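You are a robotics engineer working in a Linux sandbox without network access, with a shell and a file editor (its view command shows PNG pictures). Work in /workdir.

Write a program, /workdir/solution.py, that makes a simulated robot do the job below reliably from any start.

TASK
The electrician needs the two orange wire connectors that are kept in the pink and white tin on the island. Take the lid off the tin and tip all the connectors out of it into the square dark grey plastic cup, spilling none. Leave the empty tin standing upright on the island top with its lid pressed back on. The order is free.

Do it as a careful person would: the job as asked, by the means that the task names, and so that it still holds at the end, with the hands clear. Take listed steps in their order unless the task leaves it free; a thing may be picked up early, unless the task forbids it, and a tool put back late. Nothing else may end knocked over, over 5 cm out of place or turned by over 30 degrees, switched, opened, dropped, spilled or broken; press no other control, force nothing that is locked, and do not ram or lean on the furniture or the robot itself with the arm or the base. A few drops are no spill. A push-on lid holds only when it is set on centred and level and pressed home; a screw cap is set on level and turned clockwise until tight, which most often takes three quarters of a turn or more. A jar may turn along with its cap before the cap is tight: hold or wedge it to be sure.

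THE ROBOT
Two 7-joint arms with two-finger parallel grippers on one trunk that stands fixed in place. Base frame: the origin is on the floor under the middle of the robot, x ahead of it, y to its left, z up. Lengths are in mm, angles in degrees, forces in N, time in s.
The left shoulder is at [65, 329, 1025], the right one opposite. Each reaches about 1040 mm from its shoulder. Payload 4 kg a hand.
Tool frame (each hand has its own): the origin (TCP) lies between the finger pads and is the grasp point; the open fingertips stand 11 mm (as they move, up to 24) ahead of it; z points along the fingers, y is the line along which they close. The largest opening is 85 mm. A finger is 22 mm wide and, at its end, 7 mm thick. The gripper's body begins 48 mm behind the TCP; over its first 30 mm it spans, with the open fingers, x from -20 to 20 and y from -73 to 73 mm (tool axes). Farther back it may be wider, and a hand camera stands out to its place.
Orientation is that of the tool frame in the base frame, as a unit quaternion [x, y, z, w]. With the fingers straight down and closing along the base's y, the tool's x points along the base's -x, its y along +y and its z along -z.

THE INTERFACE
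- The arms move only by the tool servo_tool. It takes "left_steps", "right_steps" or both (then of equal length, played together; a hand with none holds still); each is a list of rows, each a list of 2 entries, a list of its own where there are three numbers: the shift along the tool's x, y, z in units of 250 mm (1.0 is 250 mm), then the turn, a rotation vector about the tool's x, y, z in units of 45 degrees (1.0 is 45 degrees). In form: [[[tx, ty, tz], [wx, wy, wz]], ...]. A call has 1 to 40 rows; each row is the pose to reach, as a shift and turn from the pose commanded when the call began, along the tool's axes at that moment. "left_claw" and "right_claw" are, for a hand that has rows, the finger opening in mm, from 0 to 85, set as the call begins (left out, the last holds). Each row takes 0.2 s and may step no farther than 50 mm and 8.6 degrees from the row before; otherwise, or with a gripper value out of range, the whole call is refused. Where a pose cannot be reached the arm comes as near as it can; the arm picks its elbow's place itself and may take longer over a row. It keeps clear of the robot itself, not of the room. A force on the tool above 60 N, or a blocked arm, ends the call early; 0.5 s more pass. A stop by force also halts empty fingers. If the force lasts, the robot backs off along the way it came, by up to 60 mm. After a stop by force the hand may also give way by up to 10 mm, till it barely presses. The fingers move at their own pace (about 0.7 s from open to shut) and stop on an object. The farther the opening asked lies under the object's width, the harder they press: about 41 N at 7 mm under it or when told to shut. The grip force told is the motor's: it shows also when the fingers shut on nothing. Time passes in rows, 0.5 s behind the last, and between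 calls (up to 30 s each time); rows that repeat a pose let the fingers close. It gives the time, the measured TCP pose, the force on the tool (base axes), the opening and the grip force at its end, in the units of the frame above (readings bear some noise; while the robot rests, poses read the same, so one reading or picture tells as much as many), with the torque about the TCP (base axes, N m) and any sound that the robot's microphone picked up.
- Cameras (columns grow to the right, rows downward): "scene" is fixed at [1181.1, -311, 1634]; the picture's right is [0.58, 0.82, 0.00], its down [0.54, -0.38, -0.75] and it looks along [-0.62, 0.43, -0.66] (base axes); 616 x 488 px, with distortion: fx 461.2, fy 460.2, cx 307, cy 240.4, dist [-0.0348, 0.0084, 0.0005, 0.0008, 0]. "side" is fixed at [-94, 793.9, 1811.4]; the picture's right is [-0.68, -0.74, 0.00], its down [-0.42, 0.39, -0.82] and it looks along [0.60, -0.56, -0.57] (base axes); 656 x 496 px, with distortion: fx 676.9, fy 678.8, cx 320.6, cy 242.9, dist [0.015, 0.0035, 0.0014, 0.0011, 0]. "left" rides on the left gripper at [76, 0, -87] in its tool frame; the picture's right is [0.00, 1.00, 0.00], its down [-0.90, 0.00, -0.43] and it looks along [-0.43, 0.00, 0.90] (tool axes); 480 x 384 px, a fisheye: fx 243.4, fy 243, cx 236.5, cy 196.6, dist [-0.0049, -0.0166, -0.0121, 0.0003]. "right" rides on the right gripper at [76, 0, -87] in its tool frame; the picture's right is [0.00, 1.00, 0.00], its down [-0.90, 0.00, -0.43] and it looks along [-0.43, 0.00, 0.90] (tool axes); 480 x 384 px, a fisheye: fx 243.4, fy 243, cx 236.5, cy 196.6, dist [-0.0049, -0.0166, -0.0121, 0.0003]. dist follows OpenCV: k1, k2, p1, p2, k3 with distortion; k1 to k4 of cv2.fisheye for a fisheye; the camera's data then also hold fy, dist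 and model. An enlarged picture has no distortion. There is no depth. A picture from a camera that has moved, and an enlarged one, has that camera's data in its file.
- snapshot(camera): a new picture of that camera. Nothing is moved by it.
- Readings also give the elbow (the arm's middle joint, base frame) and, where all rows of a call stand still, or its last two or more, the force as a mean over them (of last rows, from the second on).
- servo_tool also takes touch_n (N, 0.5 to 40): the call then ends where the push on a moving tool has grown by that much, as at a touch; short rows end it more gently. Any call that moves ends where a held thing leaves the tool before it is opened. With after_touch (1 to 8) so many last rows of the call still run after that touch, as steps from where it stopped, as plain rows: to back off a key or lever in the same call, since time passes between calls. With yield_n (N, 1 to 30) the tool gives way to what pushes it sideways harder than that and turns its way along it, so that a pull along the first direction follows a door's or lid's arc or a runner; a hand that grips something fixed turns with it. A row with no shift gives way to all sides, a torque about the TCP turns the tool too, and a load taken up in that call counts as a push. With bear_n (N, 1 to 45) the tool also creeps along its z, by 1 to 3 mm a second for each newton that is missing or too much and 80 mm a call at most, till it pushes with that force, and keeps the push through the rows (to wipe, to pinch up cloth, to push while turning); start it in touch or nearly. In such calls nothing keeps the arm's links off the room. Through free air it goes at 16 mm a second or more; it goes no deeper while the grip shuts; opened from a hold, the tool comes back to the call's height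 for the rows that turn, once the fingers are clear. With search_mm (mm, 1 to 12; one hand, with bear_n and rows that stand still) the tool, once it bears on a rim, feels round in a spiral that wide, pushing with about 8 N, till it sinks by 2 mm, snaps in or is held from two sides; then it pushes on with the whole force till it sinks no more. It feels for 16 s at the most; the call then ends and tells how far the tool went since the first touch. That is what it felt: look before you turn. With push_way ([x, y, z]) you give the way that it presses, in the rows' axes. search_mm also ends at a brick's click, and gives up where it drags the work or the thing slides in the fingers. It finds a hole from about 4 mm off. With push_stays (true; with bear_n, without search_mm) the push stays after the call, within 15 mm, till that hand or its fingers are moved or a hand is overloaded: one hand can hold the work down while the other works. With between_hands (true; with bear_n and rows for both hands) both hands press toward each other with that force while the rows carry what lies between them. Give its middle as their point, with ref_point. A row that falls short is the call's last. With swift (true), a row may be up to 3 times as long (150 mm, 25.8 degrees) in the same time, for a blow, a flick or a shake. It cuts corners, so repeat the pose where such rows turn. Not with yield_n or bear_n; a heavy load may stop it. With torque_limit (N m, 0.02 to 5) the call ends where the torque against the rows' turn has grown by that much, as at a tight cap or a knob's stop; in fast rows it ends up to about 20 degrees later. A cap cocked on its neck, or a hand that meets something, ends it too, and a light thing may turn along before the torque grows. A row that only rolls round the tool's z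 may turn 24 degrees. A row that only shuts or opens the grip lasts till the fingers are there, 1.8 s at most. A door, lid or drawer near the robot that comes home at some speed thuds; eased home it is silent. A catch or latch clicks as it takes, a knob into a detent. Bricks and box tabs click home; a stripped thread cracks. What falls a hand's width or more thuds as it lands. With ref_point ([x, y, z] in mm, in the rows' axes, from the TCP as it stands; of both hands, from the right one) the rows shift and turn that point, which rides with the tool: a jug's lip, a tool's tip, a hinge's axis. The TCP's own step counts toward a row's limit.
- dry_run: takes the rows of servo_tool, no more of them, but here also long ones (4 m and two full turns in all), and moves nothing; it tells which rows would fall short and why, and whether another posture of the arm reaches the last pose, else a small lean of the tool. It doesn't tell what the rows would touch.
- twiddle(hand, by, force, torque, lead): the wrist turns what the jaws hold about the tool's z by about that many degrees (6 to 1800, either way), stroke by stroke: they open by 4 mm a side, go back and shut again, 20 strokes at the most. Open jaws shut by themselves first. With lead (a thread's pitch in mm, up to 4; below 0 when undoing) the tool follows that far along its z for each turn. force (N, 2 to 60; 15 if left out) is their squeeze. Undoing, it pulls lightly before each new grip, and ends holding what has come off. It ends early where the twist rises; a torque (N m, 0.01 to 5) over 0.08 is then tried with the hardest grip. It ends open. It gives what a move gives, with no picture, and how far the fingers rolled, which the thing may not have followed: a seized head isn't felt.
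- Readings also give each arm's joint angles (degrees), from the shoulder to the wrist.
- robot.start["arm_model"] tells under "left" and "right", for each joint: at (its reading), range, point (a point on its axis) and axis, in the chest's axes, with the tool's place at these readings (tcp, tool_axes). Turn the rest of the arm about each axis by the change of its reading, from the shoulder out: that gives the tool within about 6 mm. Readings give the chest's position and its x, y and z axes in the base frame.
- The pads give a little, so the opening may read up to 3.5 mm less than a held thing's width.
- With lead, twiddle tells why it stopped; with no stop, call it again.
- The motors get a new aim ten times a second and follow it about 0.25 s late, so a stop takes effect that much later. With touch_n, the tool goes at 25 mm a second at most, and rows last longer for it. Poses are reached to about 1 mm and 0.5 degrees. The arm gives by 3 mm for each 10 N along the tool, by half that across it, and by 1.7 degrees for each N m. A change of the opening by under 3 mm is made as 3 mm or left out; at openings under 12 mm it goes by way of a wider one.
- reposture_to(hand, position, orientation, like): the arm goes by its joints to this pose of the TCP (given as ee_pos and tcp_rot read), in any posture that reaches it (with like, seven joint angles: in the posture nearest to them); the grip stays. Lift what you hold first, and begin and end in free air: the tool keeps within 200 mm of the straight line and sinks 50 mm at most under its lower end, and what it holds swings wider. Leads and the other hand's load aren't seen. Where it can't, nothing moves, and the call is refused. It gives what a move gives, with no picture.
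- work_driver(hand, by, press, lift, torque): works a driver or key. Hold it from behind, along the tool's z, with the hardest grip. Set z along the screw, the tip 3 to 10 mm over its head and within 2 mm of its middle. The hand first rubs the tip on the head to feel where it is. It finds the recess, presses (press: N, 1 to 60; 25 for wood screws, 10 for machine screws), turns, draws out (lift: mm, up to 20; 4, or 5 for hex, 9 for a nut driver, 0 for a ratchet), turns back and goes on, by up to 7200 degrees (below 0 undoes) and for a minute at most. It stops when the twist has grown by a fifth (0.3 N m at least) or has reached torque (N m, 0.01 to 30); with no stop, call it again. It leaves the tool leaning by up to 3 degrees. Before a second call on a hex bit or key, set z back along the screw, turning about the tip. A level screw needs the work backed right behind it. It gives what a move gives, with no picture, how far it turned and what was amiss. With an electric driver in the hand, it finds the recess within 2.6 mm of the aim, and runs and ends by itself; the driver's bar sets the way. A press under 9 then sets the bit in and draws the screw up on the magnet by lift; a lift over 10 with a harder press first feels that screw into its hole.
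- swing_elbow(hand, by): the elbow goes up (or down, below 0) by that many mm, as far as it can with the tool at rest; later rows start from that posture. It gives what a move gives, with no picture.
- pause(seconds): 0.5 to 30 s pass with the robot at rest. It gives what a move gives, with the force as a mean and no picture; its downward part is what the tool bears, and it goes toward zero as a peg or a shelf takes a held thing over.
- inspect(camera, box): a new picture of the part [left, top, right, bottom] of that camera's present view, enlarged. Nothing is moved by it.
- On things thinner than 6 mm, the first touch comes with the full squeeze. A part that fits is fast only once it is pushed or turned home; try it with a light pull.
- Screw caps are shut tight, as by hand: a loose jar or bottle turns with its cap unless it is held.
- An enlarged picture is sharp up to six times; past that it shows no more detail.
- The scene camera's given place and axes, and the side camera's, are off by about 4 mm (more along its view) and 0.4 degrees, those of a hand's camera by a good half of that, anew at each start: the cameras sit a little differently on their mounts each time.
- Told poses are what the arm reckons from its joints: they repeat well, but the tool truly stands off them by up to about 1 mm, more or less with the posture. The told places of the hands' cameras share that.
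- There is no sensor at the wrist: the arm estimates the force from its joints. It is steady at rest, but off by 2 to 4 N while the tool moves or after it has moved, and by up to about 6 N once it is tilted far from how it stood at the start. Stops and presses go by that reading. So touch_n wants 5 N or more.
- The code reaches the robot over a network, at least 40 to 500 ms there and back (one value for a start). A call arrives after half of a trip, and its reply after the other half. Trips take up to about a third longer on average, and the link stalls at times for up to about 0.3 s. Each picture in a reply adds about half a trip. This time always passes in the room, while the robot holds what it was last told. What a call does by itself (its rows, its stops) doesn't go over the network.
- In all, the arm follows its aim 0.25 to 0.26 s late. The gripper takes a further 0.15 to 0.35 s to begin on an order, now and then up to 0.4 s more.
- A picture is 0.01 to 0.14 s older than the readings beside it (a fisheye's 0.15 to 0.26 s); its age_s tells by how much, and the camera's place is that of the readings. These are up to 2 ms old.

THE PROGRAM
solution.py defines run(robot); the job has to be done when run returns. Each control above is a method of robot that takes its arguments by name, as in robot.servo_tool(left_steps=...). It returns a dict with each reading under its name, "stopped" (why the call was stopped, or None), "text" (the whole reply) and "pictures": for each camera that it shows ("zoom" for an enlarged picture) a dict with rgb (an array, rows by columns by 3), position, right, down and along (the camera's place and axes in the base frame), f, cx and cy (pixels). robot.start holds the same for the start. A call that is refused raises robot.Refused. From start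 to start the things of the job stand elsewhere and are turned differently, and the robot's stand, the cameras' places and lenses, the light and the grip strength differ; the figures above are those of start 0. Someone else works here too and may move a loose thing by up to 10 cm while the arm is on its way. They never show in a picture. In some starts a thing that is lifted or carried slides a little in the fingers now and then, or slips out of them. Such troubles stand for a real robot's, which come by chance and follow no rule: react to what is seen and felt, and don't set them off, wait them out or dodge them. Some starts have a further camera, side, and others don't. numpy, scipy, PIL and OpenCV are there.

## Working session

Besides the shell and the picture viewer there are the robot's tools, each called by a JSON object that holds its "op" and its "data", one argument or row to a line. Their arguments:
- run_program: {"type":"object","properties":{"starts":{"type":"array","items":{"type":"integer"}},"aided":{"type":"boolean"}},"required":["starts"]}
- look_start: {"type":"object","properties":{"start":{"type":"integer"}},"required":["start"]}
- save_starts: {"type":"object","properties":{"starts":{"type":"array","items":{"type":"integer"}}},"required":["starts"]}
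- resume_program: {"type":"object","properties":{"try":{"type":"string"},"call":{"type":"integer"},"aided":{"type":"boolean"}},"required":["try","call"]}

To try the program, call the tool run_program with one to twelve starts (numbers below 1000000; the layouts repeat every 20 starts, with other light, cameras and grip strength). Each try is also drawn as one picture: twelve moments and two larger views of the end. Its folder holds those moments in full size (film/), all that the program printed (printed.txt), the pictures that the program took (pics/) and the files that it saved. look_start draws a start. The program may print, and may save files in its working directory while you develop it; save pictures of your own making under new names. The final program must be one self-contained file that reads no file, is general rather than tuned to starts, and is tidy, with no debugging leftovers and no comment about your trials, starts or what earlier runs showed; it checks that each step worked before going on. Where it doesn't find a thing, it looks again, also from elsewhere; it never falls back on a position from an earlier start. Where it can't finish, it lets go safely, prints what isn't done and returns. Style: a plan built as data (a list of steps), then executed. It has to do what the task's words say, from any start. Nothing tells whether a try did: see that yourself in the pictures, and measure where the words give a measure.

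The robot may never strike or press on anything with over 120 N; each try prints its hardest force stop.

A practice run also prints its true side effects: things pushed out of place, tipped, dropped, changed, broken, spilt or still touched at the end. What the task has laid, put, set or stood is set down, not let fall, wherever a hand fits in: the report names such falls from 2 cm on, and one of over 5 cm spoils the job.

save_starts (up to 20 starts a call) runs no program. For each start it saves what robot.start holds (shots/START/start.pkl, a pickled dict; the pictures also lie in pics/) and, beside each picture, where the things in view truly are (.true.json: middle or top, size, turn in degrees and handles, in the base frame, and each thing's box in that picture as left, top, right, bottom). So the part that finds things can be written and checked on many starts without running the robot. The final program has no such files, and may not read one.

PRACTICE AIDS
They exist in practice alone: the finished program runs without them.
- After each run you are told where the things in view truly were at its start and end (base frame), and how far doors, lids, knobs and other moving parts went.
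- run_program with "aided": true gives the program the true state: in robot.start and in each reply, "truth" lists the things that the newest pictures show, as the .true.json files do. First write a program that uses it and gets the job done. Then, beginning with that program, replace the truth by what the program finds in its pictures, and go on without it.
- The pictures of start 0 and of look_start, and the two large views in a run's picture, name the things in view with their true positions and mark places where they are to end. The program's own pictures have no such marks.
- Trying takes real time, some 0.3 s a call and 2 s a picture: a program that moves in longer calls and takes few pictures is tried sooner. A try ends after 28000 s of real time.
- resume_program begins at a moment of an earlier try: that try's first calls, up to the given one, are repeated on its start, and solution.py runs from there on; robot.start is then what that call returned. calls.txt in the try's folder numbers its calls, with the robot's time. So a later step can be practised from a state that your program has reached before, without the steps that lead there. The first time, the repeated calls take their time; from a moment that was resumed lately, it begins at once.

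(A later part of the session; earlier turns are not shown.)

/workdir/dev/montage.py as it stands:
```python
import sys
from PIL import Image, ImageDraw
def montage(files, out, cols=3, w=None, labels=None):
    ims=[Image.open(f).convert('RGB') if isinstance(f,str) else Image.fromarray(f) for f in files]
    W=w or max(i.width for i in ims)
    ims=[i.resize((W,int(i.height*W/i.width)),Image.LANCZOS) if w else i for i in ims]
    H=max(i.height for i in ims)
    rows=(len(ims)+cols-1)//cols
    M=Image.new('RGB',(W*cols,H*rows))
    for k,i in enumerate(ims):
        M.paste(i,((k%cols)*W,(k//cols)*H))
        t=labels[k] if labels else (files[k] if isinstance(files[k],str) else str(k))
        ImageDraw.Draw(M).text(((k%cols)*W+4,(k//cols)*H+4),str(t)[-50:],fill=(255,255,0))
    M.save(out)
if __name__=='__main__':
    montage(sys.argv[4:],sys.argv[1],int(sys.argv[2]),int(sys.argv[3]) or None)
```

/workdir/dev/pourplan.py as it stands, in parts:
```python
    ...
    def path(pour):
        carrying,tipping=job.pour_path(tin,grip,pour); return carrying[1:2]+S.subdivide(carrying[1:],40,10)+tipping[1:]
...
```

View /tmp/m2.png

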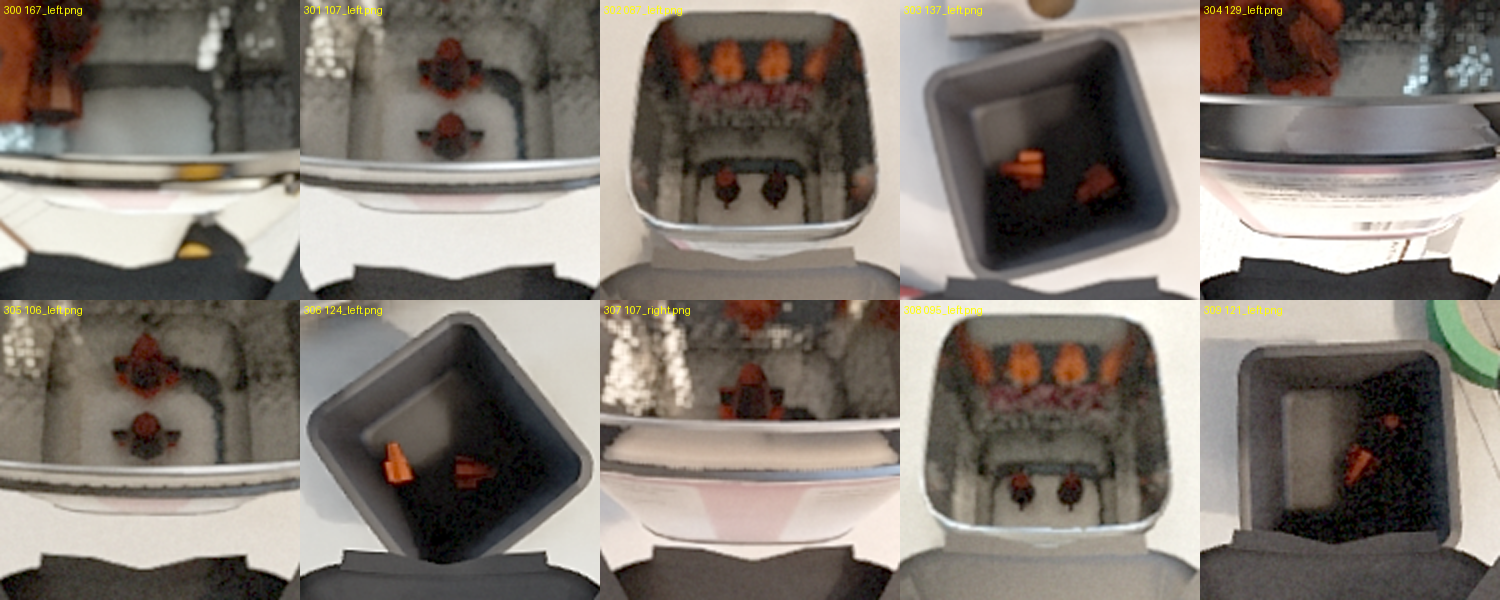

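```bash
cd /workdir && python - <<'E'
import sys, numpy as np, cv2
from PIL import Image
sys.path.insert(0,'dev')
from montage import montage
ims=[];L=[]
for n,k in ((304,'148'),(304,'153'),(308,'125'),(308,'129')):
    rgb=np.array(Image.open(f'runs/032_start{n}/pics/{k}_left.png').convert('RGB'))
    ims.append((255*(rgb/255.)**0.55).astype(np.uint8)); L.append(f'{n} {k}')
montage(ims,'/tmp/m3.png',2,640,L)
E
```

```text
(no output)
```

View /tmp/m3.png

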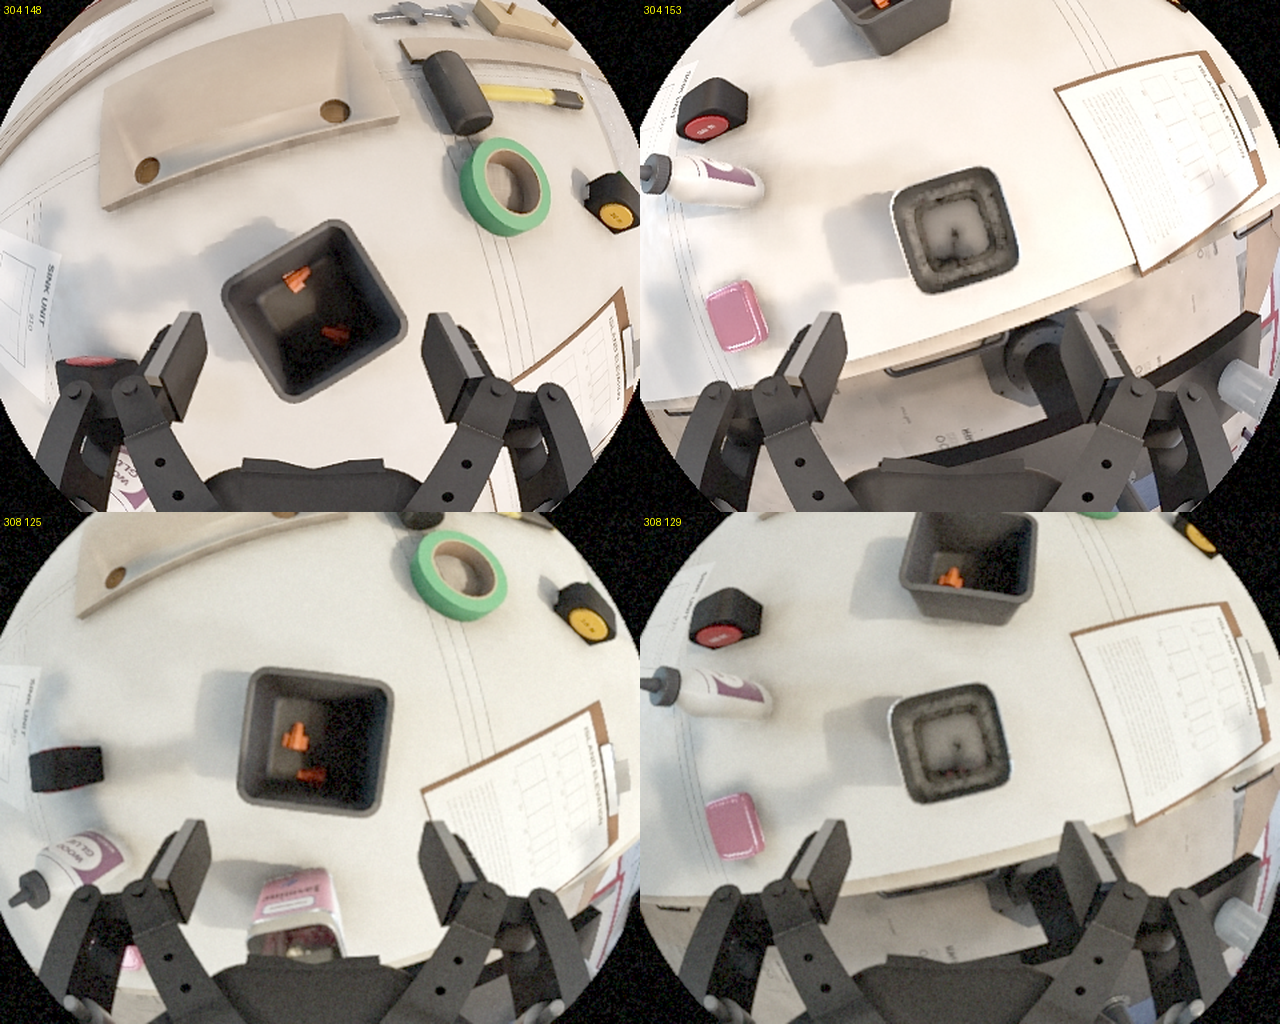

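View /workdir/runs/032_start300/film.png

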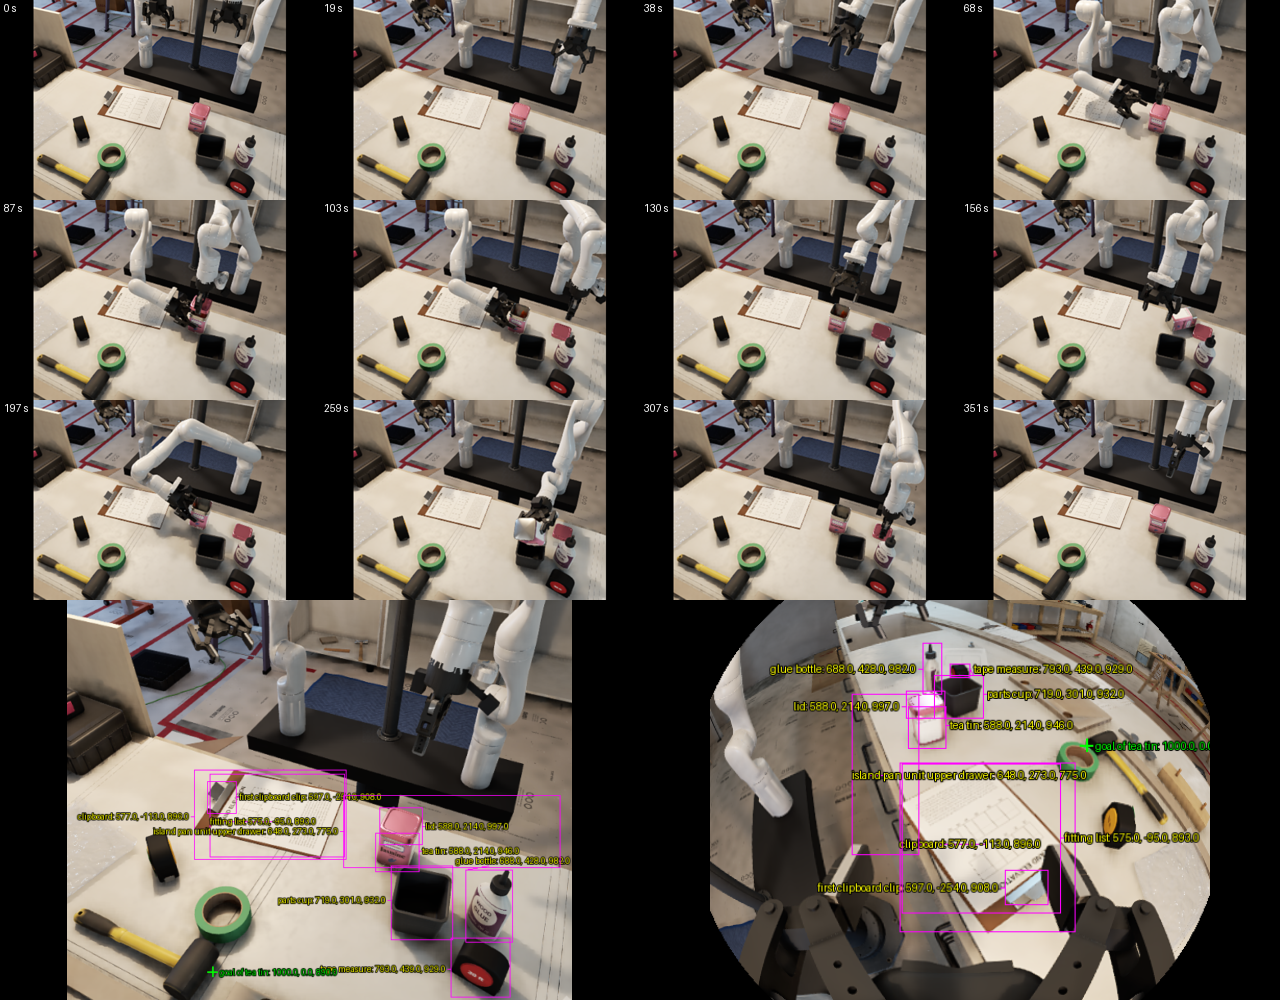

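{"op": "run_program", "data": {
  "starts": [310,311,312,313,314,315,316,317,318,319]
}}

```text
start 310: the program ran to its end; ended at 240 s after 134 calls; force stops 0; side effects: none; picture: runs/033_start310/film.png
truly, at the start (base frame, mm): tea tin middle [565.0, 160.0, 946.0], turned 90.0 degrees; parts cup middle [722.0, 237.0, 932.0], turned 46.0 degrees; island top top [1000.0, -50.0, 890.0], turned 90.0 degrees; lid middle [565.0, 160.0, 997.0], turned 90.0 degrees; fitting list middle [575.0, -145.0, 893.0], its own corners [[662.0, 8.0, 893.0], [448.0, -22.0, 893.0], [487.0, -298.0, 893.0], [701.0, -268.0, 893.0]], 100% lying open; clipboard middle [577.0, -163.0, 896.0], turned -172.0 degrees
truly, at the end (base frame, mm): tea tin middle [571.0, 158.0, 946.0], turned 89.0 degrees; parts cup middle [722.0, 238.0, 932.0], turned 46.0 degrees; wire connector middle [757.0, 238.0, 906.0], turned 85.0 degrees; wire connector middle [722.0, 221.0, 900.0], turned -1.0 degrees; island top top [1000.0, -50.0, 890.0], turned 90.0 degrees; lid middle [571.0, 158.0, 997.0], turned 89.0 degrees; glue bottle middle [688.0, 378.0, 982.0], turned 55.0 degrees; first clipboard clip middle [597.0, -304.0, 908.0], turned to -0.0 degrees (shut 0.0, open 30.0); clipboard middle [577.0, -163.0, 896.0], turned -172.0 degrees; fitting list middle [575.0, -145.0, 893.0], its own corners [[662.0, 8.0, 893.0], [448.0, -22.0, 893.0], [487.0, -298.0, 893.0], [701.0, -268.0, 893.0]], 100% lying open; tape measure middle [793.0, 389.0, 929.0], turned 80.0 degrees; island pan unit upper drawer middle [648.0, 223.0, 775.0], slid to 0.0 (shut 0.0, open 454.0)
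truly, parts that move: first clipboard clip turns from 0 (shut) to 30 (open) degrees: -0 at the start, -0 to -0 on the way, -0 at the end; island pan unit upper drawer slides from 0 (shut) to 454 (open) mm: 0 at the start, 0 to 0 on the way, 0 at the end; island pan unit centre drawer slides from 0 (shut) to 454 (open) mm: 0 at the start, 0 to 0 on the way, 0 at the end; red tape measure hook slides from 0 (shut) to 75 (open) mm: -0 at the start, -0 to -0 on the way, -0 at the end
Done: the connectors are in the cup and the empty tin stands shut.

start 311: the program ran to its end; ended at 240 s after 146 calls; force stops 0; side effects: none; picture: runs/033_start311/film.png
truly, at the start (base frame, mm): tea tin middle [630.0, 111.0, 946.0], turned 90.0 degrees; parts cup middle [797.0, 223.0, 932.0], turned 75.0 degrees; island top top [1000.0, -50.0, 890.0], turned 90.0 degrees; lid middle [630.0, 111.0, 997.0], turned 90.0 degrees; fitting list middle [575.0, -145.0, 893.0], its own corners [[662.0, 8.0, 893.0], [448.0, -22.0, 893.0], [487.0, -298.0, 893.0], [701.0, -268.0, 893.0]], 100% lying open; clipboard middle [577.0, -163.0, 896.0], turned -172.0 degrees
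truly, at the end (base frame, mm): tea tin middle [634.0, 110.0, 946.0], turned 90.0 degrees; parts cup middle [797.0, 223.0, 932.0], turned 74.0 degrees; wire connector middle [801.0, 250.0, 900.0], turned 95.0 degrees; wire connector middle [788.0, 264.0, 906.0], turned -138.0 degrees; island top top [1000.0, -50.0, 890.0], turned 90.0 degrees; lid middle [634.0, 110.0, 998.0], turned 90.0 degrees; first clipboard clip middle [597.0, -304.0, 908.0], turned to -0.0 degrees (shut 0.0, open 30.0); glue bottle middle [688.0, 378.0, 982.0], turned 55.0 degrees; clipboard middle [577.0, -163.0, 896.0], turned -172.0 degrees; fitting list middle [575.0, -145.0, 893.0], its own corners [[662.0, 8.0, 893.0], [448.0, -22.0, 893.0], [487.0, -298.0, 893.0], [701.0, -268.0, 893.0]], 100% lying open; tape measure middle [793.0, 389.0, 929.0], turned 80.0 degrees; island pan unit upper drawer middle [648.0, 223.0, 775.0], slid to 0.0 (shut 0.0, open 454.0)
truly, parts that move: first clipboard clip turns from 0 (shut) to 30 (open) degrees: -0 at the start, -0 to -0 on the way, -0 at the end; red tape measure hook slides from 0 (shut) to 75 (open) mm: -0 at the start, -0 to -0 on the way, -0 at the end; island pan unit upper drawer slides from 0 (shut) to 454 (open) mm: 0 at the start, 0 to 0 on the way, 0 at the end; yellow tape measure hook slides from 0 (shut) to 75 (open) mm: -0 at the start, -0 to -0 on the way, -0 at the end; island cutlery unit upper drawer slides from 0 (shut) to 454 (open) mm: 0 at the start, 0 to 0 on the way, 0 at the end; island pan unit centre drawer slides from 0 (shut) to 454 (open) mm: 0 at the start, 0 to 0 on the way, 0 at the end
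Done: the connectors are in the cup and the empty tin stands shut.

start 312: the program ran to its end; ended at 250 s after 159 calls; force stops 0; side effects: none; picture: runs/033_start312/film.png
truly, at the start (base frame, mm): tea tin middle [630.0, 109.0, 946.0], turned 90.0 degrees; parts cup middle [884.0, 121.0, 932.0], turned -118.0 degrees; island top top [1000.0, -50.0, 890.0], turned 90.0 degrees; lid middle [630.0, 109.0, 997.0], turned 90.0 degrees; fitting list middle [575.0, -145.0, 893.0], its own corners [[662.0, 8.0, 893.0], [448.0, -22.0, 893.0], [487.0, -298.0, 893.0], [701.0, -268.0, 893.0]], 100% lying open; clipboard middle [577.0, -163.0, 896.0], turned -172.0 degrees; first clipboard clip middle [597.0, -304.0, 908.0], turned to -0.0 degrees (shut 0.0, open 30.0)
truly, at the end (base frame, mm): tea tin middle [633.0, 108.0, 946.0], turned 91.0 degrees; parts cup middle [884.0, 121.0, 932.0], turned -118.0 degrees; wire connector middle [879.0, 92.0, 900.0], turned 177.0 degrees; wire connector middle [883.0, 142.0, 900.0], turned -29.0 degrees; island top top [1000.0, -50.0, 890.0], turned 90.0 degrees; lid middle [633.0, 108.0, 997.0], turned 91.0 degrees; first clipboard clip middle [597.0, -304.0, 908.0], turned to -0.0 degrees (shut 0.0, open 30.0); glue bottle middle [688.0, 378.0, 982.0], turned 55.0 degrees; clipboard middle [577.0, -163.0, 896.0], turned -172.0 degrees; fitting list middle [575.0, -145.0, 893.0], its own corners [[662.0, 8.0, 893.0], [448.0, -22.0, 893.0], [487.0, -298.0, 893.0], [701.0, -268.0, 893.0]], 100% lying open; tape measure middle [793.0, 389.0, 929.0], turned 80.0 degrees; island pan unit upper drawer middle [648.0, 223.0, 775.0], slid to 0.0 (shut 0.0, open 454.0)
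truly, parts that move: first clipboard clip turns from 0 (shut) to 30 (open) degrees: -0 at the start, -0 to -0 on the way, -0 at the end; red tape measure hook slides from 0 (shut) to 75 (open) mm: -0 at the start, -0 to -0 on the way, -0 at the end; island pan unit upper drawer slides from 0 (shut) to 454 (open) mm: 0 at the start, 0 to 0 on the way, 0 at the end; yellow tape measure hook slides from 0 (shut) to 75 (open) mm: -0 at the start, -0 to -0 on the way, -0 at the end; island cutlery unit upper drawer slides from 0 (shut) to 454 (open) mm: 0 at the start, 0 to 0 on the way, 0 at the end; island pan unit centre drawer slides from 0 (shut) to 454 (open) mm: 0 at the start, 0 to 0 on the way, 0 at the end
Could not set the lid on the empty tin: stopped in row 7 (left hand): the held thing left the tool; the commanded pose is now the measured one
Done: the connectors are in the cup and the empty tin stands shut.

start 313: the program ran to its end; ended at 259 s after 147 calls; force stops 0; side effects: none; picture: runs/033_start313/film.png
truly, at the start (base frame, mm): tea tin middle [682.0, 210.0, 946.0], turned 90.0 degrees; parts cup middle [855.0, 270.0, 932.0], turned -138.0 degrees; island top top [1000.0, 0.0, 890.0], turned 90.0 degrees; fitting list middle [575.0, -95.0, 893.0], its own corners [[662.0, 58.0, 893.0], [448.0, 28.0, 893.0], [487.0, -248.0, 893.0], [701.0, -218.0, 893.0]], 100% lying open; clipboard middle [577.0, -113.0, 896.0], turned -172.0 degrees; lid middle [682.0, 210.0, 997.0], turned 90.0 degrees; first clipboard clip middle [597.0, -254.0, 908.0], turned to -0.0 degrees (shut 0.0, open 30.0)
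truly, at the end (base frame, mm): tea tin middle [688.0, 210.0, 946.0], turned 89.0 degrees; parts cup middle [855.0, 270.0, 932.0], turned -138.0 degrees; wire connector middle [842.0, 265.0, 900.0], turned 165.0 degrees; wire connector middle [864.0, 289.0, 900.0], turned -61.0 degrees; island top top [1000.0, 0.0, 890.0], turned 90.0 degrees; lid middle [688.0, 210.0, 998.0], turned 88.0 degrees; glue bottle middle [688.0, 427.0, 982.0], turned 55.0 degrees; first clipboard clip middle [597.0, -254.0, 908.0], turned to -0.0 degrees (shut 0.0, open 30.0); tape measure middle [793.0, 439.0, 929.0], turned 80.0 degrees; clipboard middle [577.0, -113.0, 896.0], turned -172.0 degrees; fitting list middle [575.0, -95.0, 893.0], its own corners [[662.0, 58.0, 893.0], [448.0, 28.0, 893.0], [487.0, -248.0, 893.0], [701.0, -218.0, 893.0]], 100% lying open; red tape measure hook middle [797.0, 460.0, 901.0], slid to -0.0 (shut 0.0, open 75.0); island pan unit upper drawer middle [648.0, 272.0, 775.0], slid to 0.0 (shut 0.0, open 454.0)
truly, parts that move: first clipboard clip turns from 0 (shut) to 30 (open) degrees: -0 at the start, -0 to -0 on the way, -0 at the end; red tape measure hook slides from 0 (shut) to 75 (open) mm: -0 at the start, -0 to -0 on the way, -0 at the end; island pan unit upper drawer slides from 0 (shut) to 454 (open) mm: 0 at the start, 0 to 0 on the way, 0 at the end; yellow tape measure hook slides from 0 (shut) to 75 (open) mm: -0 at the start, -0 to -0 on the way, -0 at the end; island pan unit centre drawer slides from 0 (shut) to 454 (open) mm: 0 at the start, 0 to 0 on the way, 0 at the end
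Done: the connectors are in the cup and the empty tin stands shut.

start 314: the program ran to its end; ended at 263 s after 140 calls; force stops 0; side effects: none; picture: runs/033_start314/film.png
truly, at the start (base frame, mm): tea tin middle [630.0, 110.0, 946.0], turned 90.0 degrees; parts cup middle [818.0, 194.0, 932.0], turned 120.0 degrees; island top top [1000.0, -50.0, 890.0], turned 90.0 degrees; lid middle [630.0, 110.0, 997.0], turned 90.0 degrees; fitting list middle [575.0, -145.0, 893.0], its own corners [[662.0, 8.0, 893.0], [448.0, -22.0, 893.0], [487.0, -298.0, 893.0], [701.0, -268.0, 893.0]], 100% lying open; clipboard middle [577.0, -163.0, 896.0], turned -172.0 degrees; first clipboard clip middle [597.0, -304.0, 908.0], turned to -0.0 degrees (shut 0.0, open 30.0)
truly, at the end (base frame, mm): tea tin middle [633.0, 109.0, 946.0], turned 90.0 degrees; parts cup middle [818.0, 194.0, 932.0], turned 120.0 degrees; wire connector middle [830.0, 225.0, 900.0], turned 71.0 degrees; island top top [1000.0, -50.0, 890.0], turned 90.0 degrees; lid middle [633.0, 109.0, 998.0], turned 90.0 degrees; first clipboard clip middle [597.0, -304.0, 908.0], turned to -0.0 degrees (shut 0.0, open 30.0); glue bottle middle [688.0, 378.0, 982.0], turned 55.0 degrees; clipboard middle [577.0, -163.0, 896.0], turned -172.0 degrees; fitting list middle [575.0, -145.0, 893.0], its own corners [[662.0, 8.0, 893.0], [448.0, -22.0, 893.0], [487.0, -298.0, 893.0], [701.0, -268.0, 893.0]], 100% lying open; tape measure middle [793.0, 389.0, 929.0], turned 80.0 degrees; island pan unit upper drawer middle [648.0, 223.0, 775.0], slid to 0.0 (shut 0.0, open 454.0)
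truly, parts that move: first clipboard clip turns from 0 (shut) to 30 (open) degrees: -0 at the start, -0 to -0 on the way, -0 at the end; red tape measure hook slides from 0 (shut) to 75 (open) mm: -0 at the start, -0 to -0 on the way, -0 at the end; island pan unit upper drawer slides from 0 (shut) to 454 (open) mm: 0 at the start, 0 to 0 on the way, 0 at the end; yellow tape measure hook slides from 0 (shut) to 75 (open) mm: -0 at the start, -0 to -0 on the way, -0 at the end; island cutlery unit upper drawer slides from 0 (shut) to 454 (open) mm: 0 at the start, 0 to 0 on the way, 0 at the end; island pan unit centre drawer slides from 0 (shut) to 454 (open) mm: 0 at the start, 0 to 0 on the way, 0 at the end
Done: the connectors are in the cup and the empty tin stands shut.

start 315: the program ran to its end; ended at 317 s after 143 calls; force stops 0; side effects: none; picture: runs/033_start315/film.png
truly, at the start (base frame, mm): tea tin middle [588.0, 160.0, 946.0], turned 90.0 degrees; parts cup middle [899.0, 110.0, 932.0], turned -153.0 degrees; island top top [1000.0, -50.0, 890.0], turned 90.0 degrees; lid middle [588.0, 160.0, 997.0], turned 90.0 degrees; fitting list middle [575.0, -145.0, 893.0], its own corners [[662.0, 8.0, 893.0], [448.0, -22.0, 893.0], [487.0, -298.0, 893.0], [701.0, -268.0, 893.0]], 100% lying open; clipboard middle [577.0, -163.0, 896.0], turned -172.0 degrees
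truly, at the end (base frame, mm): tea tin middle [589.0, 159.0, 946.0], turned 91.0 degrees; parts cup middle [898.0, 110.0, 932.0], turned -153.0 degrees; wire connector middle [878.0, 123.0, 900.0], turned -58.0 degrees; wire connector middle [877.0, 76.0, 900.0], turned 51.0 degrees; island top top [1000.0, -50.0, 890.0], turned 90.0 degrees; lid middle [589.0, 159.0, 997.0], turned 91.0 degrees; glue bottle middle [688.0, 378.0, 982.0], turned 55.0 degrees; first clipboard clip middle [597.0, -304.0, 908.0], turned to -0.0 degrees (shut 0.0, open 30.0); clipboard middle [577.0, -163.0, 896.0], turned -172.0 degrees; fitting list middle [575.0, -145.0, 893.0], its own corners [[662.0, 8.0, 893.0], [448.0, -22.0, 893.0], [487.0, -298.0, 893.0], [701.0, -268.0, 893.0]], 100% lying open; tape measure middle [793.0, 389.0, 929.0], turned 80.0 degrees; island pan unit upper drawer middle [648.0, 223.0, 775.0], slid to 0.0 (shut 0.0, open 454.0)
truly, parts that move: first clipboard clip turns from 0 (shut) to 30 (open) degrees: -0 at the start, -0 to -0 on the way, -0 at the end; red tape measure hook slides from 0 (shut) to 75 (open) mm: -0 at the start, -0 to -0 on the way, -0 at the end; island pan unit upper drawer slides from 0 (shut) to 454 (open) mm: 0 at the start, 0 to 0 on the way, 0 at the end; yellow tape measure hook slides from 0 (shut) to 75 (open) mm: -0 at the start, -0 to -0 on the way, -0 at the end; island pan unit centre drawer slides from 0 (shut) to 454 (open) mm: 0 at the start, 0 to 0 on the way, 0 at the end
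Done: the connectors are in the cup and the empty tin stands shut.

start 316: the program ran to its end; ended at 256 s after 139 calls; force stops 0; side effects: none; picture: runs/033_start316/film.png
truly, at the start (base frame, mm): tea tin middle [630.0, 226.0, 946.0], turned 90.0 degrees; parts cup middle [781.0, 249.0, 932.0], turned -75.0 degrees; island top top [1000.0, -50.0, 890.0], turned 90.0 degrees; lid middle [630.0, 226.0, 997.0], turned 90.0 degrees; fitting list middle [575.0, -145.0, 893.0], its own corners [[662.0, 8.0, 893.0], [448.0, -22.0, 893.0], [487.0, -298.0, 893.0], [701.0, -268.0, 893.0]], 100% lying open; clipboard middle [577.0, -163.0, 896.0], turned -172.0 degrees
truly, at the end (base frame, mm): tea tin middle [633.0, 225.0, 946.0], turned 91.0 degrees; parts cup middle [781.0, 249.0, 932.0], turned -75.0 degrees; wire connector middle [744.0, 260.0, 900.0], turned 13.0 degrees; wire connector middle [780.0, 281.0, 900.0], turned 60.0 degrees; island top top [1000.0, -50.0, 890.0], turned 90.0 degrees; lid middle [633.0, 225.0, 997.0], turned 91.0 degrees; glue bottle middle [688.0, 377.0, 982.0], turned 55.0 degrees; first clipboard clip middle [597.0, -304.0, 908.0], turned to -0.0 degrees (shut 0.0, open 30.0); clipboard middle [577.0, -163.0, 896.0], turned -172.0 degrees; fitting list middle [575.0, -145.0, 893.0], its own corners [[662.0, 8.0, 893.0], [448.0, -22.0, 893.0], [487.0, -298.0, 893.0], [701.0, -268.0, 893.0]], 100% lying open; tape measure middle [793.0, 389.0, 929.0], turned 80.0 degrees; red tape measure hook middle [797.0, 410.0, 901.0], slid to -0.0 (shut 0.0, open 75.0); island pan unit upper drawer middle [648.0, 222.0, 775.0], slid to 0.0 (shut 0.0, open 454.0)
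truly, parts that move: first clipboard clip turns from 0 (shut) to 30 (open) degrees: -0 at the start, -0 to -0 on the way, -0 at the end; red tape measure hook slides from 0 (shut) to 75 (open) mm: -0 at the start, -0 to -0 on the way, -0 at the end; island pan unit upper drawer slides from 0 (shut) to 454 (open) mm: 0 at the start, 0 to 0 on the way, 0 at the end; island pan unit centre drawer slides from 0 (shut) to 454 (open) mm: 0 at the start, 0 to 0 on the way, 0 at the end; island linen unit upper drawer slides from 0 (shut) to 454 (open) mm: 0 at the start, 0 to 0 on the way, 0 at the end
Done: the connectors are in the cup and the empty tin stands shut.

start 317: the program ran to its end; ended at 228 s after 142 calls; force stops 0; side effects: none; picture: runs/033_start317/film.png
truly, at the start (base frame, mm): tea tin middle [630.0, 204.0, 946.0], turned 90.0 degrees; parts cup middle [810.0, 163.0, 932.0], turned 32.0 degrees; island top top [1000.0, -100.0, 890.0], turned 90.0 degrees; lid middle [630.0, 204.0, 997.0], turned 90.0 degrees; fitting list middle [575.0, -195.0, 893.0], its own corners [[662.0, -42.0, 893.0], [448.0, -72.0, 893.0], [487.0, -348.0, 893.0], [701.0, -318.0, 893.0]], 100% lying open; clipboard middle [577.0, -213.0, 896.0], turned -172.0 degrees
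truly, at the end (base frame, mm): tea tin middle [635.0, 203.0, 946.0], turned 90.0 degrees; parts cup middle [810.0, 163.0, 932.0], turned 32.0 degrees; wire connector middle [795.0, 149.0, 900.0], turned -128.0 degrees; wire connector middle [827.0, 162.0, 900.0], turned 40.0 degrees; island top top [1000.0, -100.0, 890.0], turned 90.0 degrees; lid middle [635.0, 203.0, 997.0], turned 90.0 degrees; glue bottle middle [688.0, 328.0, 982.0], turned 55.0 degrees; tape measure middle [793.0, 339.0, 929.0], turned 80.0 degrees; clipboard middle [577.0, -213.0, 896.0], turned -172.0 degrees; first clipboard clip middle [597.0, -354.0, 908.0], turned to -0.0 degrees (shut 0.0, open 30.0); fitting list middle [575.0, -195.0, 893.0], its own corners [[662.0, -42.0, 893.0], [448.0, -72.0, 893.0], [487.0, -348.0, 893.0], [701.0, -318.0, 893.0]], 100% lying open; red tape measure hook middle [797.0, 360.0, 901.0], slid to -0.0 (shut 0.0, open 75.0); island pan unit upper drawer middle [648.0, 173.0, 775.0], slid to 0.0 (shut 0.0, open 454.0)
truly, parts that move: first clipboard clip turns from 0 (shut) to 30 (open) degrees: -0 at the start, -0 to -0 on the way, -0 at the end; red tape measure hook slides from 0 (shut) to 75 (open) mm: -0 at the start, -0 to -0 on the way, -0 at the end; island pan unit upper drawer slides from 0 (shut) to 454 (open) mm: 0 at the start, 0 to 0 on the way, 0 at the end; island pan unit centre drawer slides from 0 (shut) to 454 (open) mm: 0 at the start, 0 to 0 on the way, 0 at the end; island linen unit upper drawer slides from 0 (shut) to 454 (open) mm: 0 at the start, 0 to 0 on the way, 0 at the end; yellow tape measure hook slides from 0 (shut) to 75 (open) mm: -0 at the start, -0 to -0 on the way, -0 at the end
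Done: the connectors are in the cup and the empty tin stands shut.

start 318: the program ran to its end; ended at 401 s after 210 calls; force stops 0; side effects: none; picture: runs/033_start318/film.png
truly, at the start (base frame, mm): tea tin middle [580.0, 160.0, 946.0], turned 90.0 degrees; parts cup middle [864.0, 71.0, 932.0], turned 112.0 degrees; island top top [1000.0, -50.0, 890.0], turned 90.0 degrees; lid middle [580.0, 160.0, 997.0], turned 90.0 degrees; fitting list middle [575.0, -145.0, 893.0], its own corners [[662.0, 8.0, 893.0], [448.0, -22.0, 893.0], [487.0, -298.0, 893.0], [701.0, -268.0, 893.0]], 100% lying open; clipboard middle [577.0, -163.0, 896.0], turned -172.0 degrees
truly, at the end (base frame, mm): tea tin middle [582.0, 162.0, 946.0], turned 90.0 degrees; parts cup middle [864.0, 71.0, 932.0], turned 112.0 degrees; wire connector middle [901.0, 71.0, 906.0], turned 162.0 degrees; island top top [1000.0, -50.0, 890.0], turned 90.0 degrees; lid middle [568.0, 241.0, 899.0], turned 90.0 degrees; glue bottle middle [688.0, 378.0, 982.0], turned 55.0 degrees; first clipboard clip middle [597.0, -304.0, 908.0], turned to -0.0 degrees (shut 0.0, open 30.0); clipboard middle [577.0, -163.0, 896.0], turned -172.0 degrees; fitting list middle [575.0, -145.0, 893.0], its own corners [[662.0, 8.0, 893.0], [448.0, -22.0, 893.0], [487.0, -298.0, 893.0], [701.0, -268.0, 893.0]], 100% lying open; tape measure middle [793.0, 389.0, 929.0], turned 80.0 degrees; red tape measure hook middle [797.0, 410.0, 901.0], slid to -0.0 (shut 0.0, open 75.0)
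truly, parts that move: first clipboard clip turns from 0 (shut) to 30 (open) degrees: -0 at the start, -0 to -0 on the way, -0 at the end; red tape measure hook slides from 0 (shut) to 75 (open) mm: -0 at the start, -0 to -0 on the way, -0 at the end; island pan unit upper drawer slides from 0 (shut) to 454 (open) mm: 0 at the start, 0 to 0 on the way, 0 at the end; yellow tape measure hook slides from 0 (shut) to 75 (open) mm: -0 at the start, -0 to -0 on the way, -0 at the end; island pan unit centre drawer slides from 0 (shut) to 454 (open) mm: 0 at the start, 0 to 0 on the way, 0 at the end; island linen unit upper drawer slides from 0 (shut) to 454 (open) mm: 0 at the start, 0 to 0 on the way, 0 at the end
Could not set the lid on the empty tin: stopped in row 10 (left hand): the held thing left the tool; the commanded pose is now the measured one
Could not set the lid on the empty tin: the lid is not where it was
Could not set the lid on the empty tin: the lid is not where it was
Could not set the lid on the empty tin: the lid is not where it was
Could not set the lid on the empty tin: the lid is not where it was
Could not set the lid on the empty tin: the lid is not where it was
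Could not set the lid on the empty tin: the lid is not where it was
Could not set the lid on the empty tin: the lid is not where it was
Not done: find the tin and its lid; set the lid on the empty tin; press the lid home

start 319: the program ran to its end; ended at 330 s after 141 calls; force stops 0; side effects: none; picture: runs/033_start319/film.png
truly, at the start (base frame, mm): tea tin middle [583.0, 210.0, 946.0], turned 90.0 degrees; parts cup middle [847.0, 286.0, 932.0], turned -151.0 degrees; island top top [1000.0, 0.0, 890.0], turned 90.0 degrees; lid middle [583.0, 210.0, 997.0], turned 90.0 degrees; fitting list middle [575.0, -95.0, 893.0], its own corners [[662.0, 58.0, 893.0], [448.0, 28.0, 893.0], [487.0, -248.0, 893.0], [701.0, -218.0, 893.0]], 100% lying open; clipboard middle [577.0, -113.0, 896.0], turned -172.0 degrees; first clipboard clip middle [597.0, -254.0, 908.0], turned to -0.0 degrees (shut 0.0, open 30.0)
truly, at the end (base frame, mm): tea tin middle [586.0, 210.0, 946.0], turned 89.0 degrees; parts cup middle [847.0, 285.0, 932.0], turned -151.0 degrees; wire connector middle [842.0, 315.0, 900.0], turned 93.0 degrees; island top top [1000.0, 0.0, 890.0], turned 90.0 degrees; lid middle [586.0, 210.0, 997.0], turned 89.0 degrees; glue bottle middle [688.0, 428.0, 982.0], turned 55.0 degrees; first clipboard clip middle [597.0, -254.0, 908.0], turned to -0.0 degrees (shut 0.0, open 30.0); clipboard middle [577.0, -113.0, 896.0], turned -172.0 degrees; fitting list middle [575.0, -95.0, 893.0], its own corners [[662.0, 58.0, 893.0], [448.0, 28.0, 893.0], [487.0, -248.0, 893.0], [701.0, -218.0, 893.0]], 100% lying open; tape measure middle [793.0, 439.0, 929.0], turned 80.0 degrees; island pan unit upper drawer middle [648.0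, 273.0, 775.0], slid to 0.0 (shut 0.0, open 454.0)
truly, parts that move: first clipboard clip turns from 0 (shut) to 30 (open) degrees: -0 at the start, -0 to -0 on the way, -0 at the end; red tape measure hook slides from 0 (shut) to 75 (open) mm: -0 at the start, -0 to -0 on the way, -0 at the end; island pan unit upper drawer slides from 0 (shut) to 454 (open) mm: 0 at the start, 0 to 0 on the way, 0 at the end; yellow tape measure hook slides from 0 (shut) to 75 (open) mm: -0 at the start, -0 to -0 on the way, -0 at the end; island pan unit centre drawer slides from 0 (shut) to 454 (open) mm: 0 at the start, 0 to 0 on the way, 0 at the end; island linen unit upper drawer slides from 0 (shut) to 454 (open) mm: 0 at the start, 0 to 0 on the way, 0 at the end
Done: the connectors are in the cup and the empty tin stands shut.
```

View /workdir/runs/033_start318/film.png

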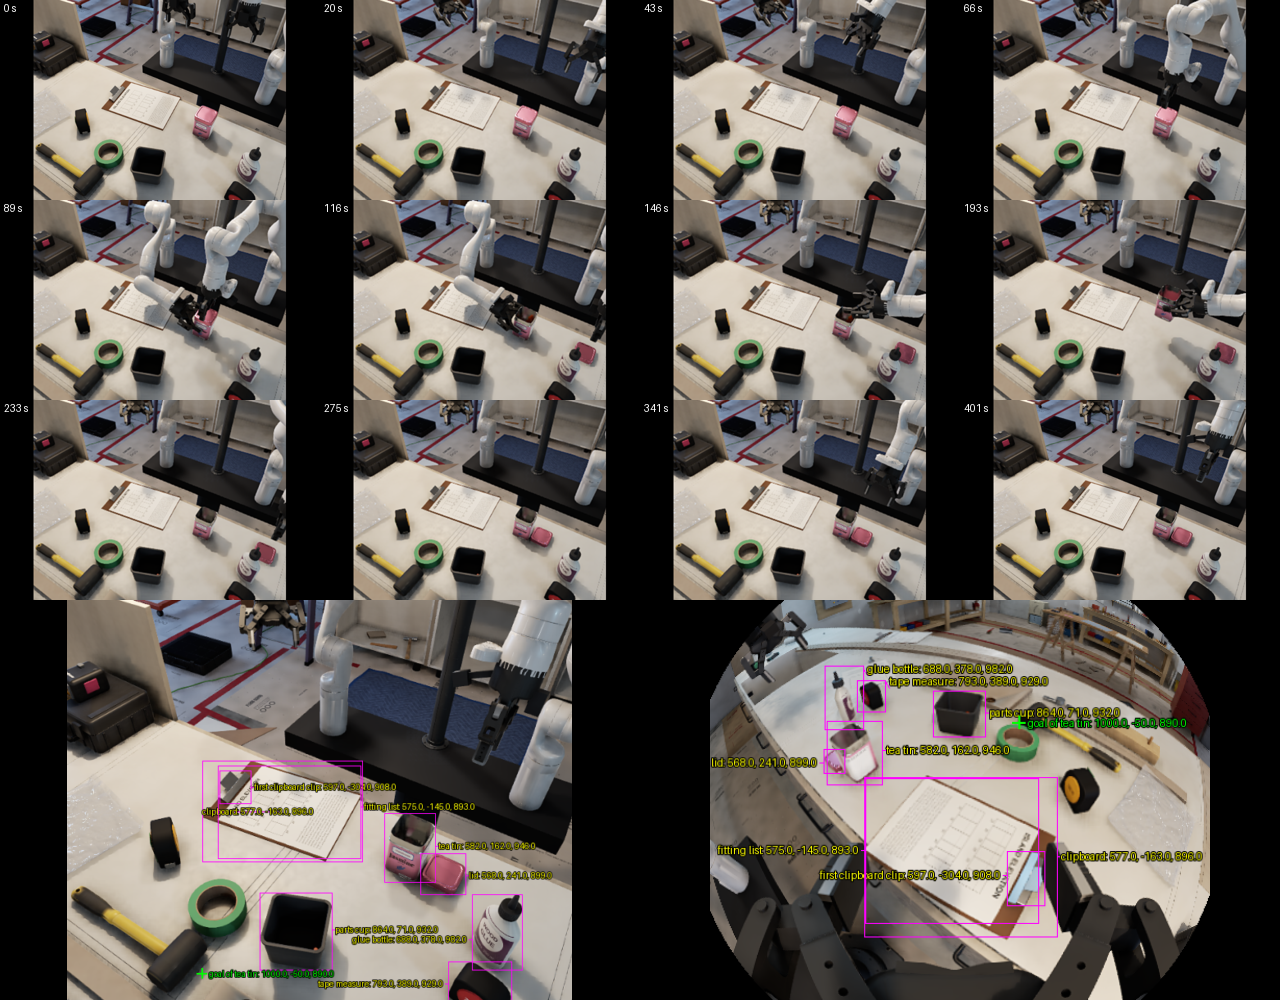

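```bash
cd /workdir && ls runs/033_start318/pics/*.png | sed 's/.*\///' | tr '\n' ' '; echo; sed -n 112,165p runs/033_start318/calls.txt | tr '\n' ';'; wc -l src/*; ls dev
```

```text
000_left.png 000_right.png 000_scene.png 000_side.png 008_left.png 009_zoom.png 014_left.png 016_left.png 019_left.png 024_left.png 026_left.png 029_left.png 033_left.png 035_left.png 037_left.png 042_left.png 043_zoom.png 052_left.png 053_zoom.png 055_left.png 056_zoom.png 059_left.png 060_zoom.png 062_left.png 063_zoom.png 071_left.png 089_left.png 091_left.png 095_left.png 097_left.png 102_left.png 104_left.png 107_left.png 108_left.png 113_left.png 114_left.png 117_left.png 127_left.png 128_left.png 132_left.png 137_left.png 138_zoom.png 140_left.png 141_zoom.png 146_left.png 148_left.png 156_left.png 158_left.png 160_left.png 164_left.png 168_left.png 171_left.png 172_zoom.png 175_left.png 176_zoom.png 178_left.png 179_zoom.png 182_left.png 185_left.png 186_zoom.png 189_left.png 190_zoom.png 194_left.png 197_left.png 198_zoom.png 201_left.png 202_zoom.png 206_left.png 209_left.png 210_zoom.png 213_left.png 214_zoom.png 218_left.png 220_left.png 222_zoom.png 225_left.png 226_zoom.png 229_left.png 231_left.png 232_zoom.png 235_left.png 236_zoom.png 239_left.png 241_left.png 242_zoom.png 244_left.png 245_zoom.png 
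112 237.8 s servo_tool;113 238.2 s snapshot;114 238.8 s inspect;115 240.6 s servo_tool;116 243.6 s servo_tool;117 245.8 s servo_tool;118 246.2 s snapshot;119 249.4 s servo_tool;120 249.8 s snapshot;121 252.6 s servo_tool;122 254.7 s servo_tool;123 256.0 s servo_tool;124 258.2 s servo_tool;125 259.5 s swing_elbow;126 264.0 s servo_tool;127 264.4 s snapshot;128 268.2 s servo_tool;129 268.6 s snapshot;130 271.6 s servo_tool;131 272.0 s snapshot;132 274.5 s servo_tool;133 275.7 s swing_elbow;134 276.0 s snapshot;135 277.7 s swing_elbow;136 280.4 s servo_tool;137 281.5 s swing_elbow;138 281.9 s snapshot;139 283.6 s swing_elbow;140 286.0 s servo_tool;141 286.3 s snapshot;142 287.2 s inspect;143 289.9 s servo_tool;144 290.2 s snapshot;145 291.1 s inspect;146 295.4 s servo_tool;147 295.7 s snapshot;148 296.3 s inspect;149 298.8 s servo_tool;150 302.6 s servo_tool;151 302.9 s snapshot;152 305.3 s servo_tool;153 305.7 s snapshot;154 306.5 s inspect;155 310.8 s servo_tool;156 311.9 s swing_elbow;157 312.3 s snapshot;158 313.0 s inspect;159 315.4 s servo_tool;160 316.6 s swing_elbow;161 320.3 s servo_tool;162 320.7 s snapshot;163 323.1 s servo_tool;164 323.5 s snapshot;165 324.4 s inspect;  270 src/1_geometry.py
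  177 src/2_outlines.py
   93 src/2_scene.py
  148 src/3_rig.py
  126 src/4_room.py
  595 src/5_job.py
   53 src/6_plan.py
 1462 total
ba.py
base.py
bias.py
cam.py
cupviews.py
devlog.py
drop.py
drop2.py
ed.py
holds.py
kin.py
lean.py
lean2.py
lg.sh
lib.py
liddrop.py
m1.png
m2.png
mock.py
mom.py
montage.py
moved.py
pourcmp.py
pourfar.py
pourplan.py
pourrand.py
qs.sh
recs.py
room.py
seat.py
seat2.py
setlog.py
show.py
showrec.py
stub.py
summ.py
survey_probe.py
t1.py
t10.py
t11.py
t12.py
t13.py
t14.py
t15.py
t16.py
t17.py
t18.py
t19.py
t2.py
t20.py
t21.py
t22.py
t23.py
t24.py
t25.py
t3.py
t4.py
t5.py
t6.py
t7.py
t8.py
t9.py
vis.py
```

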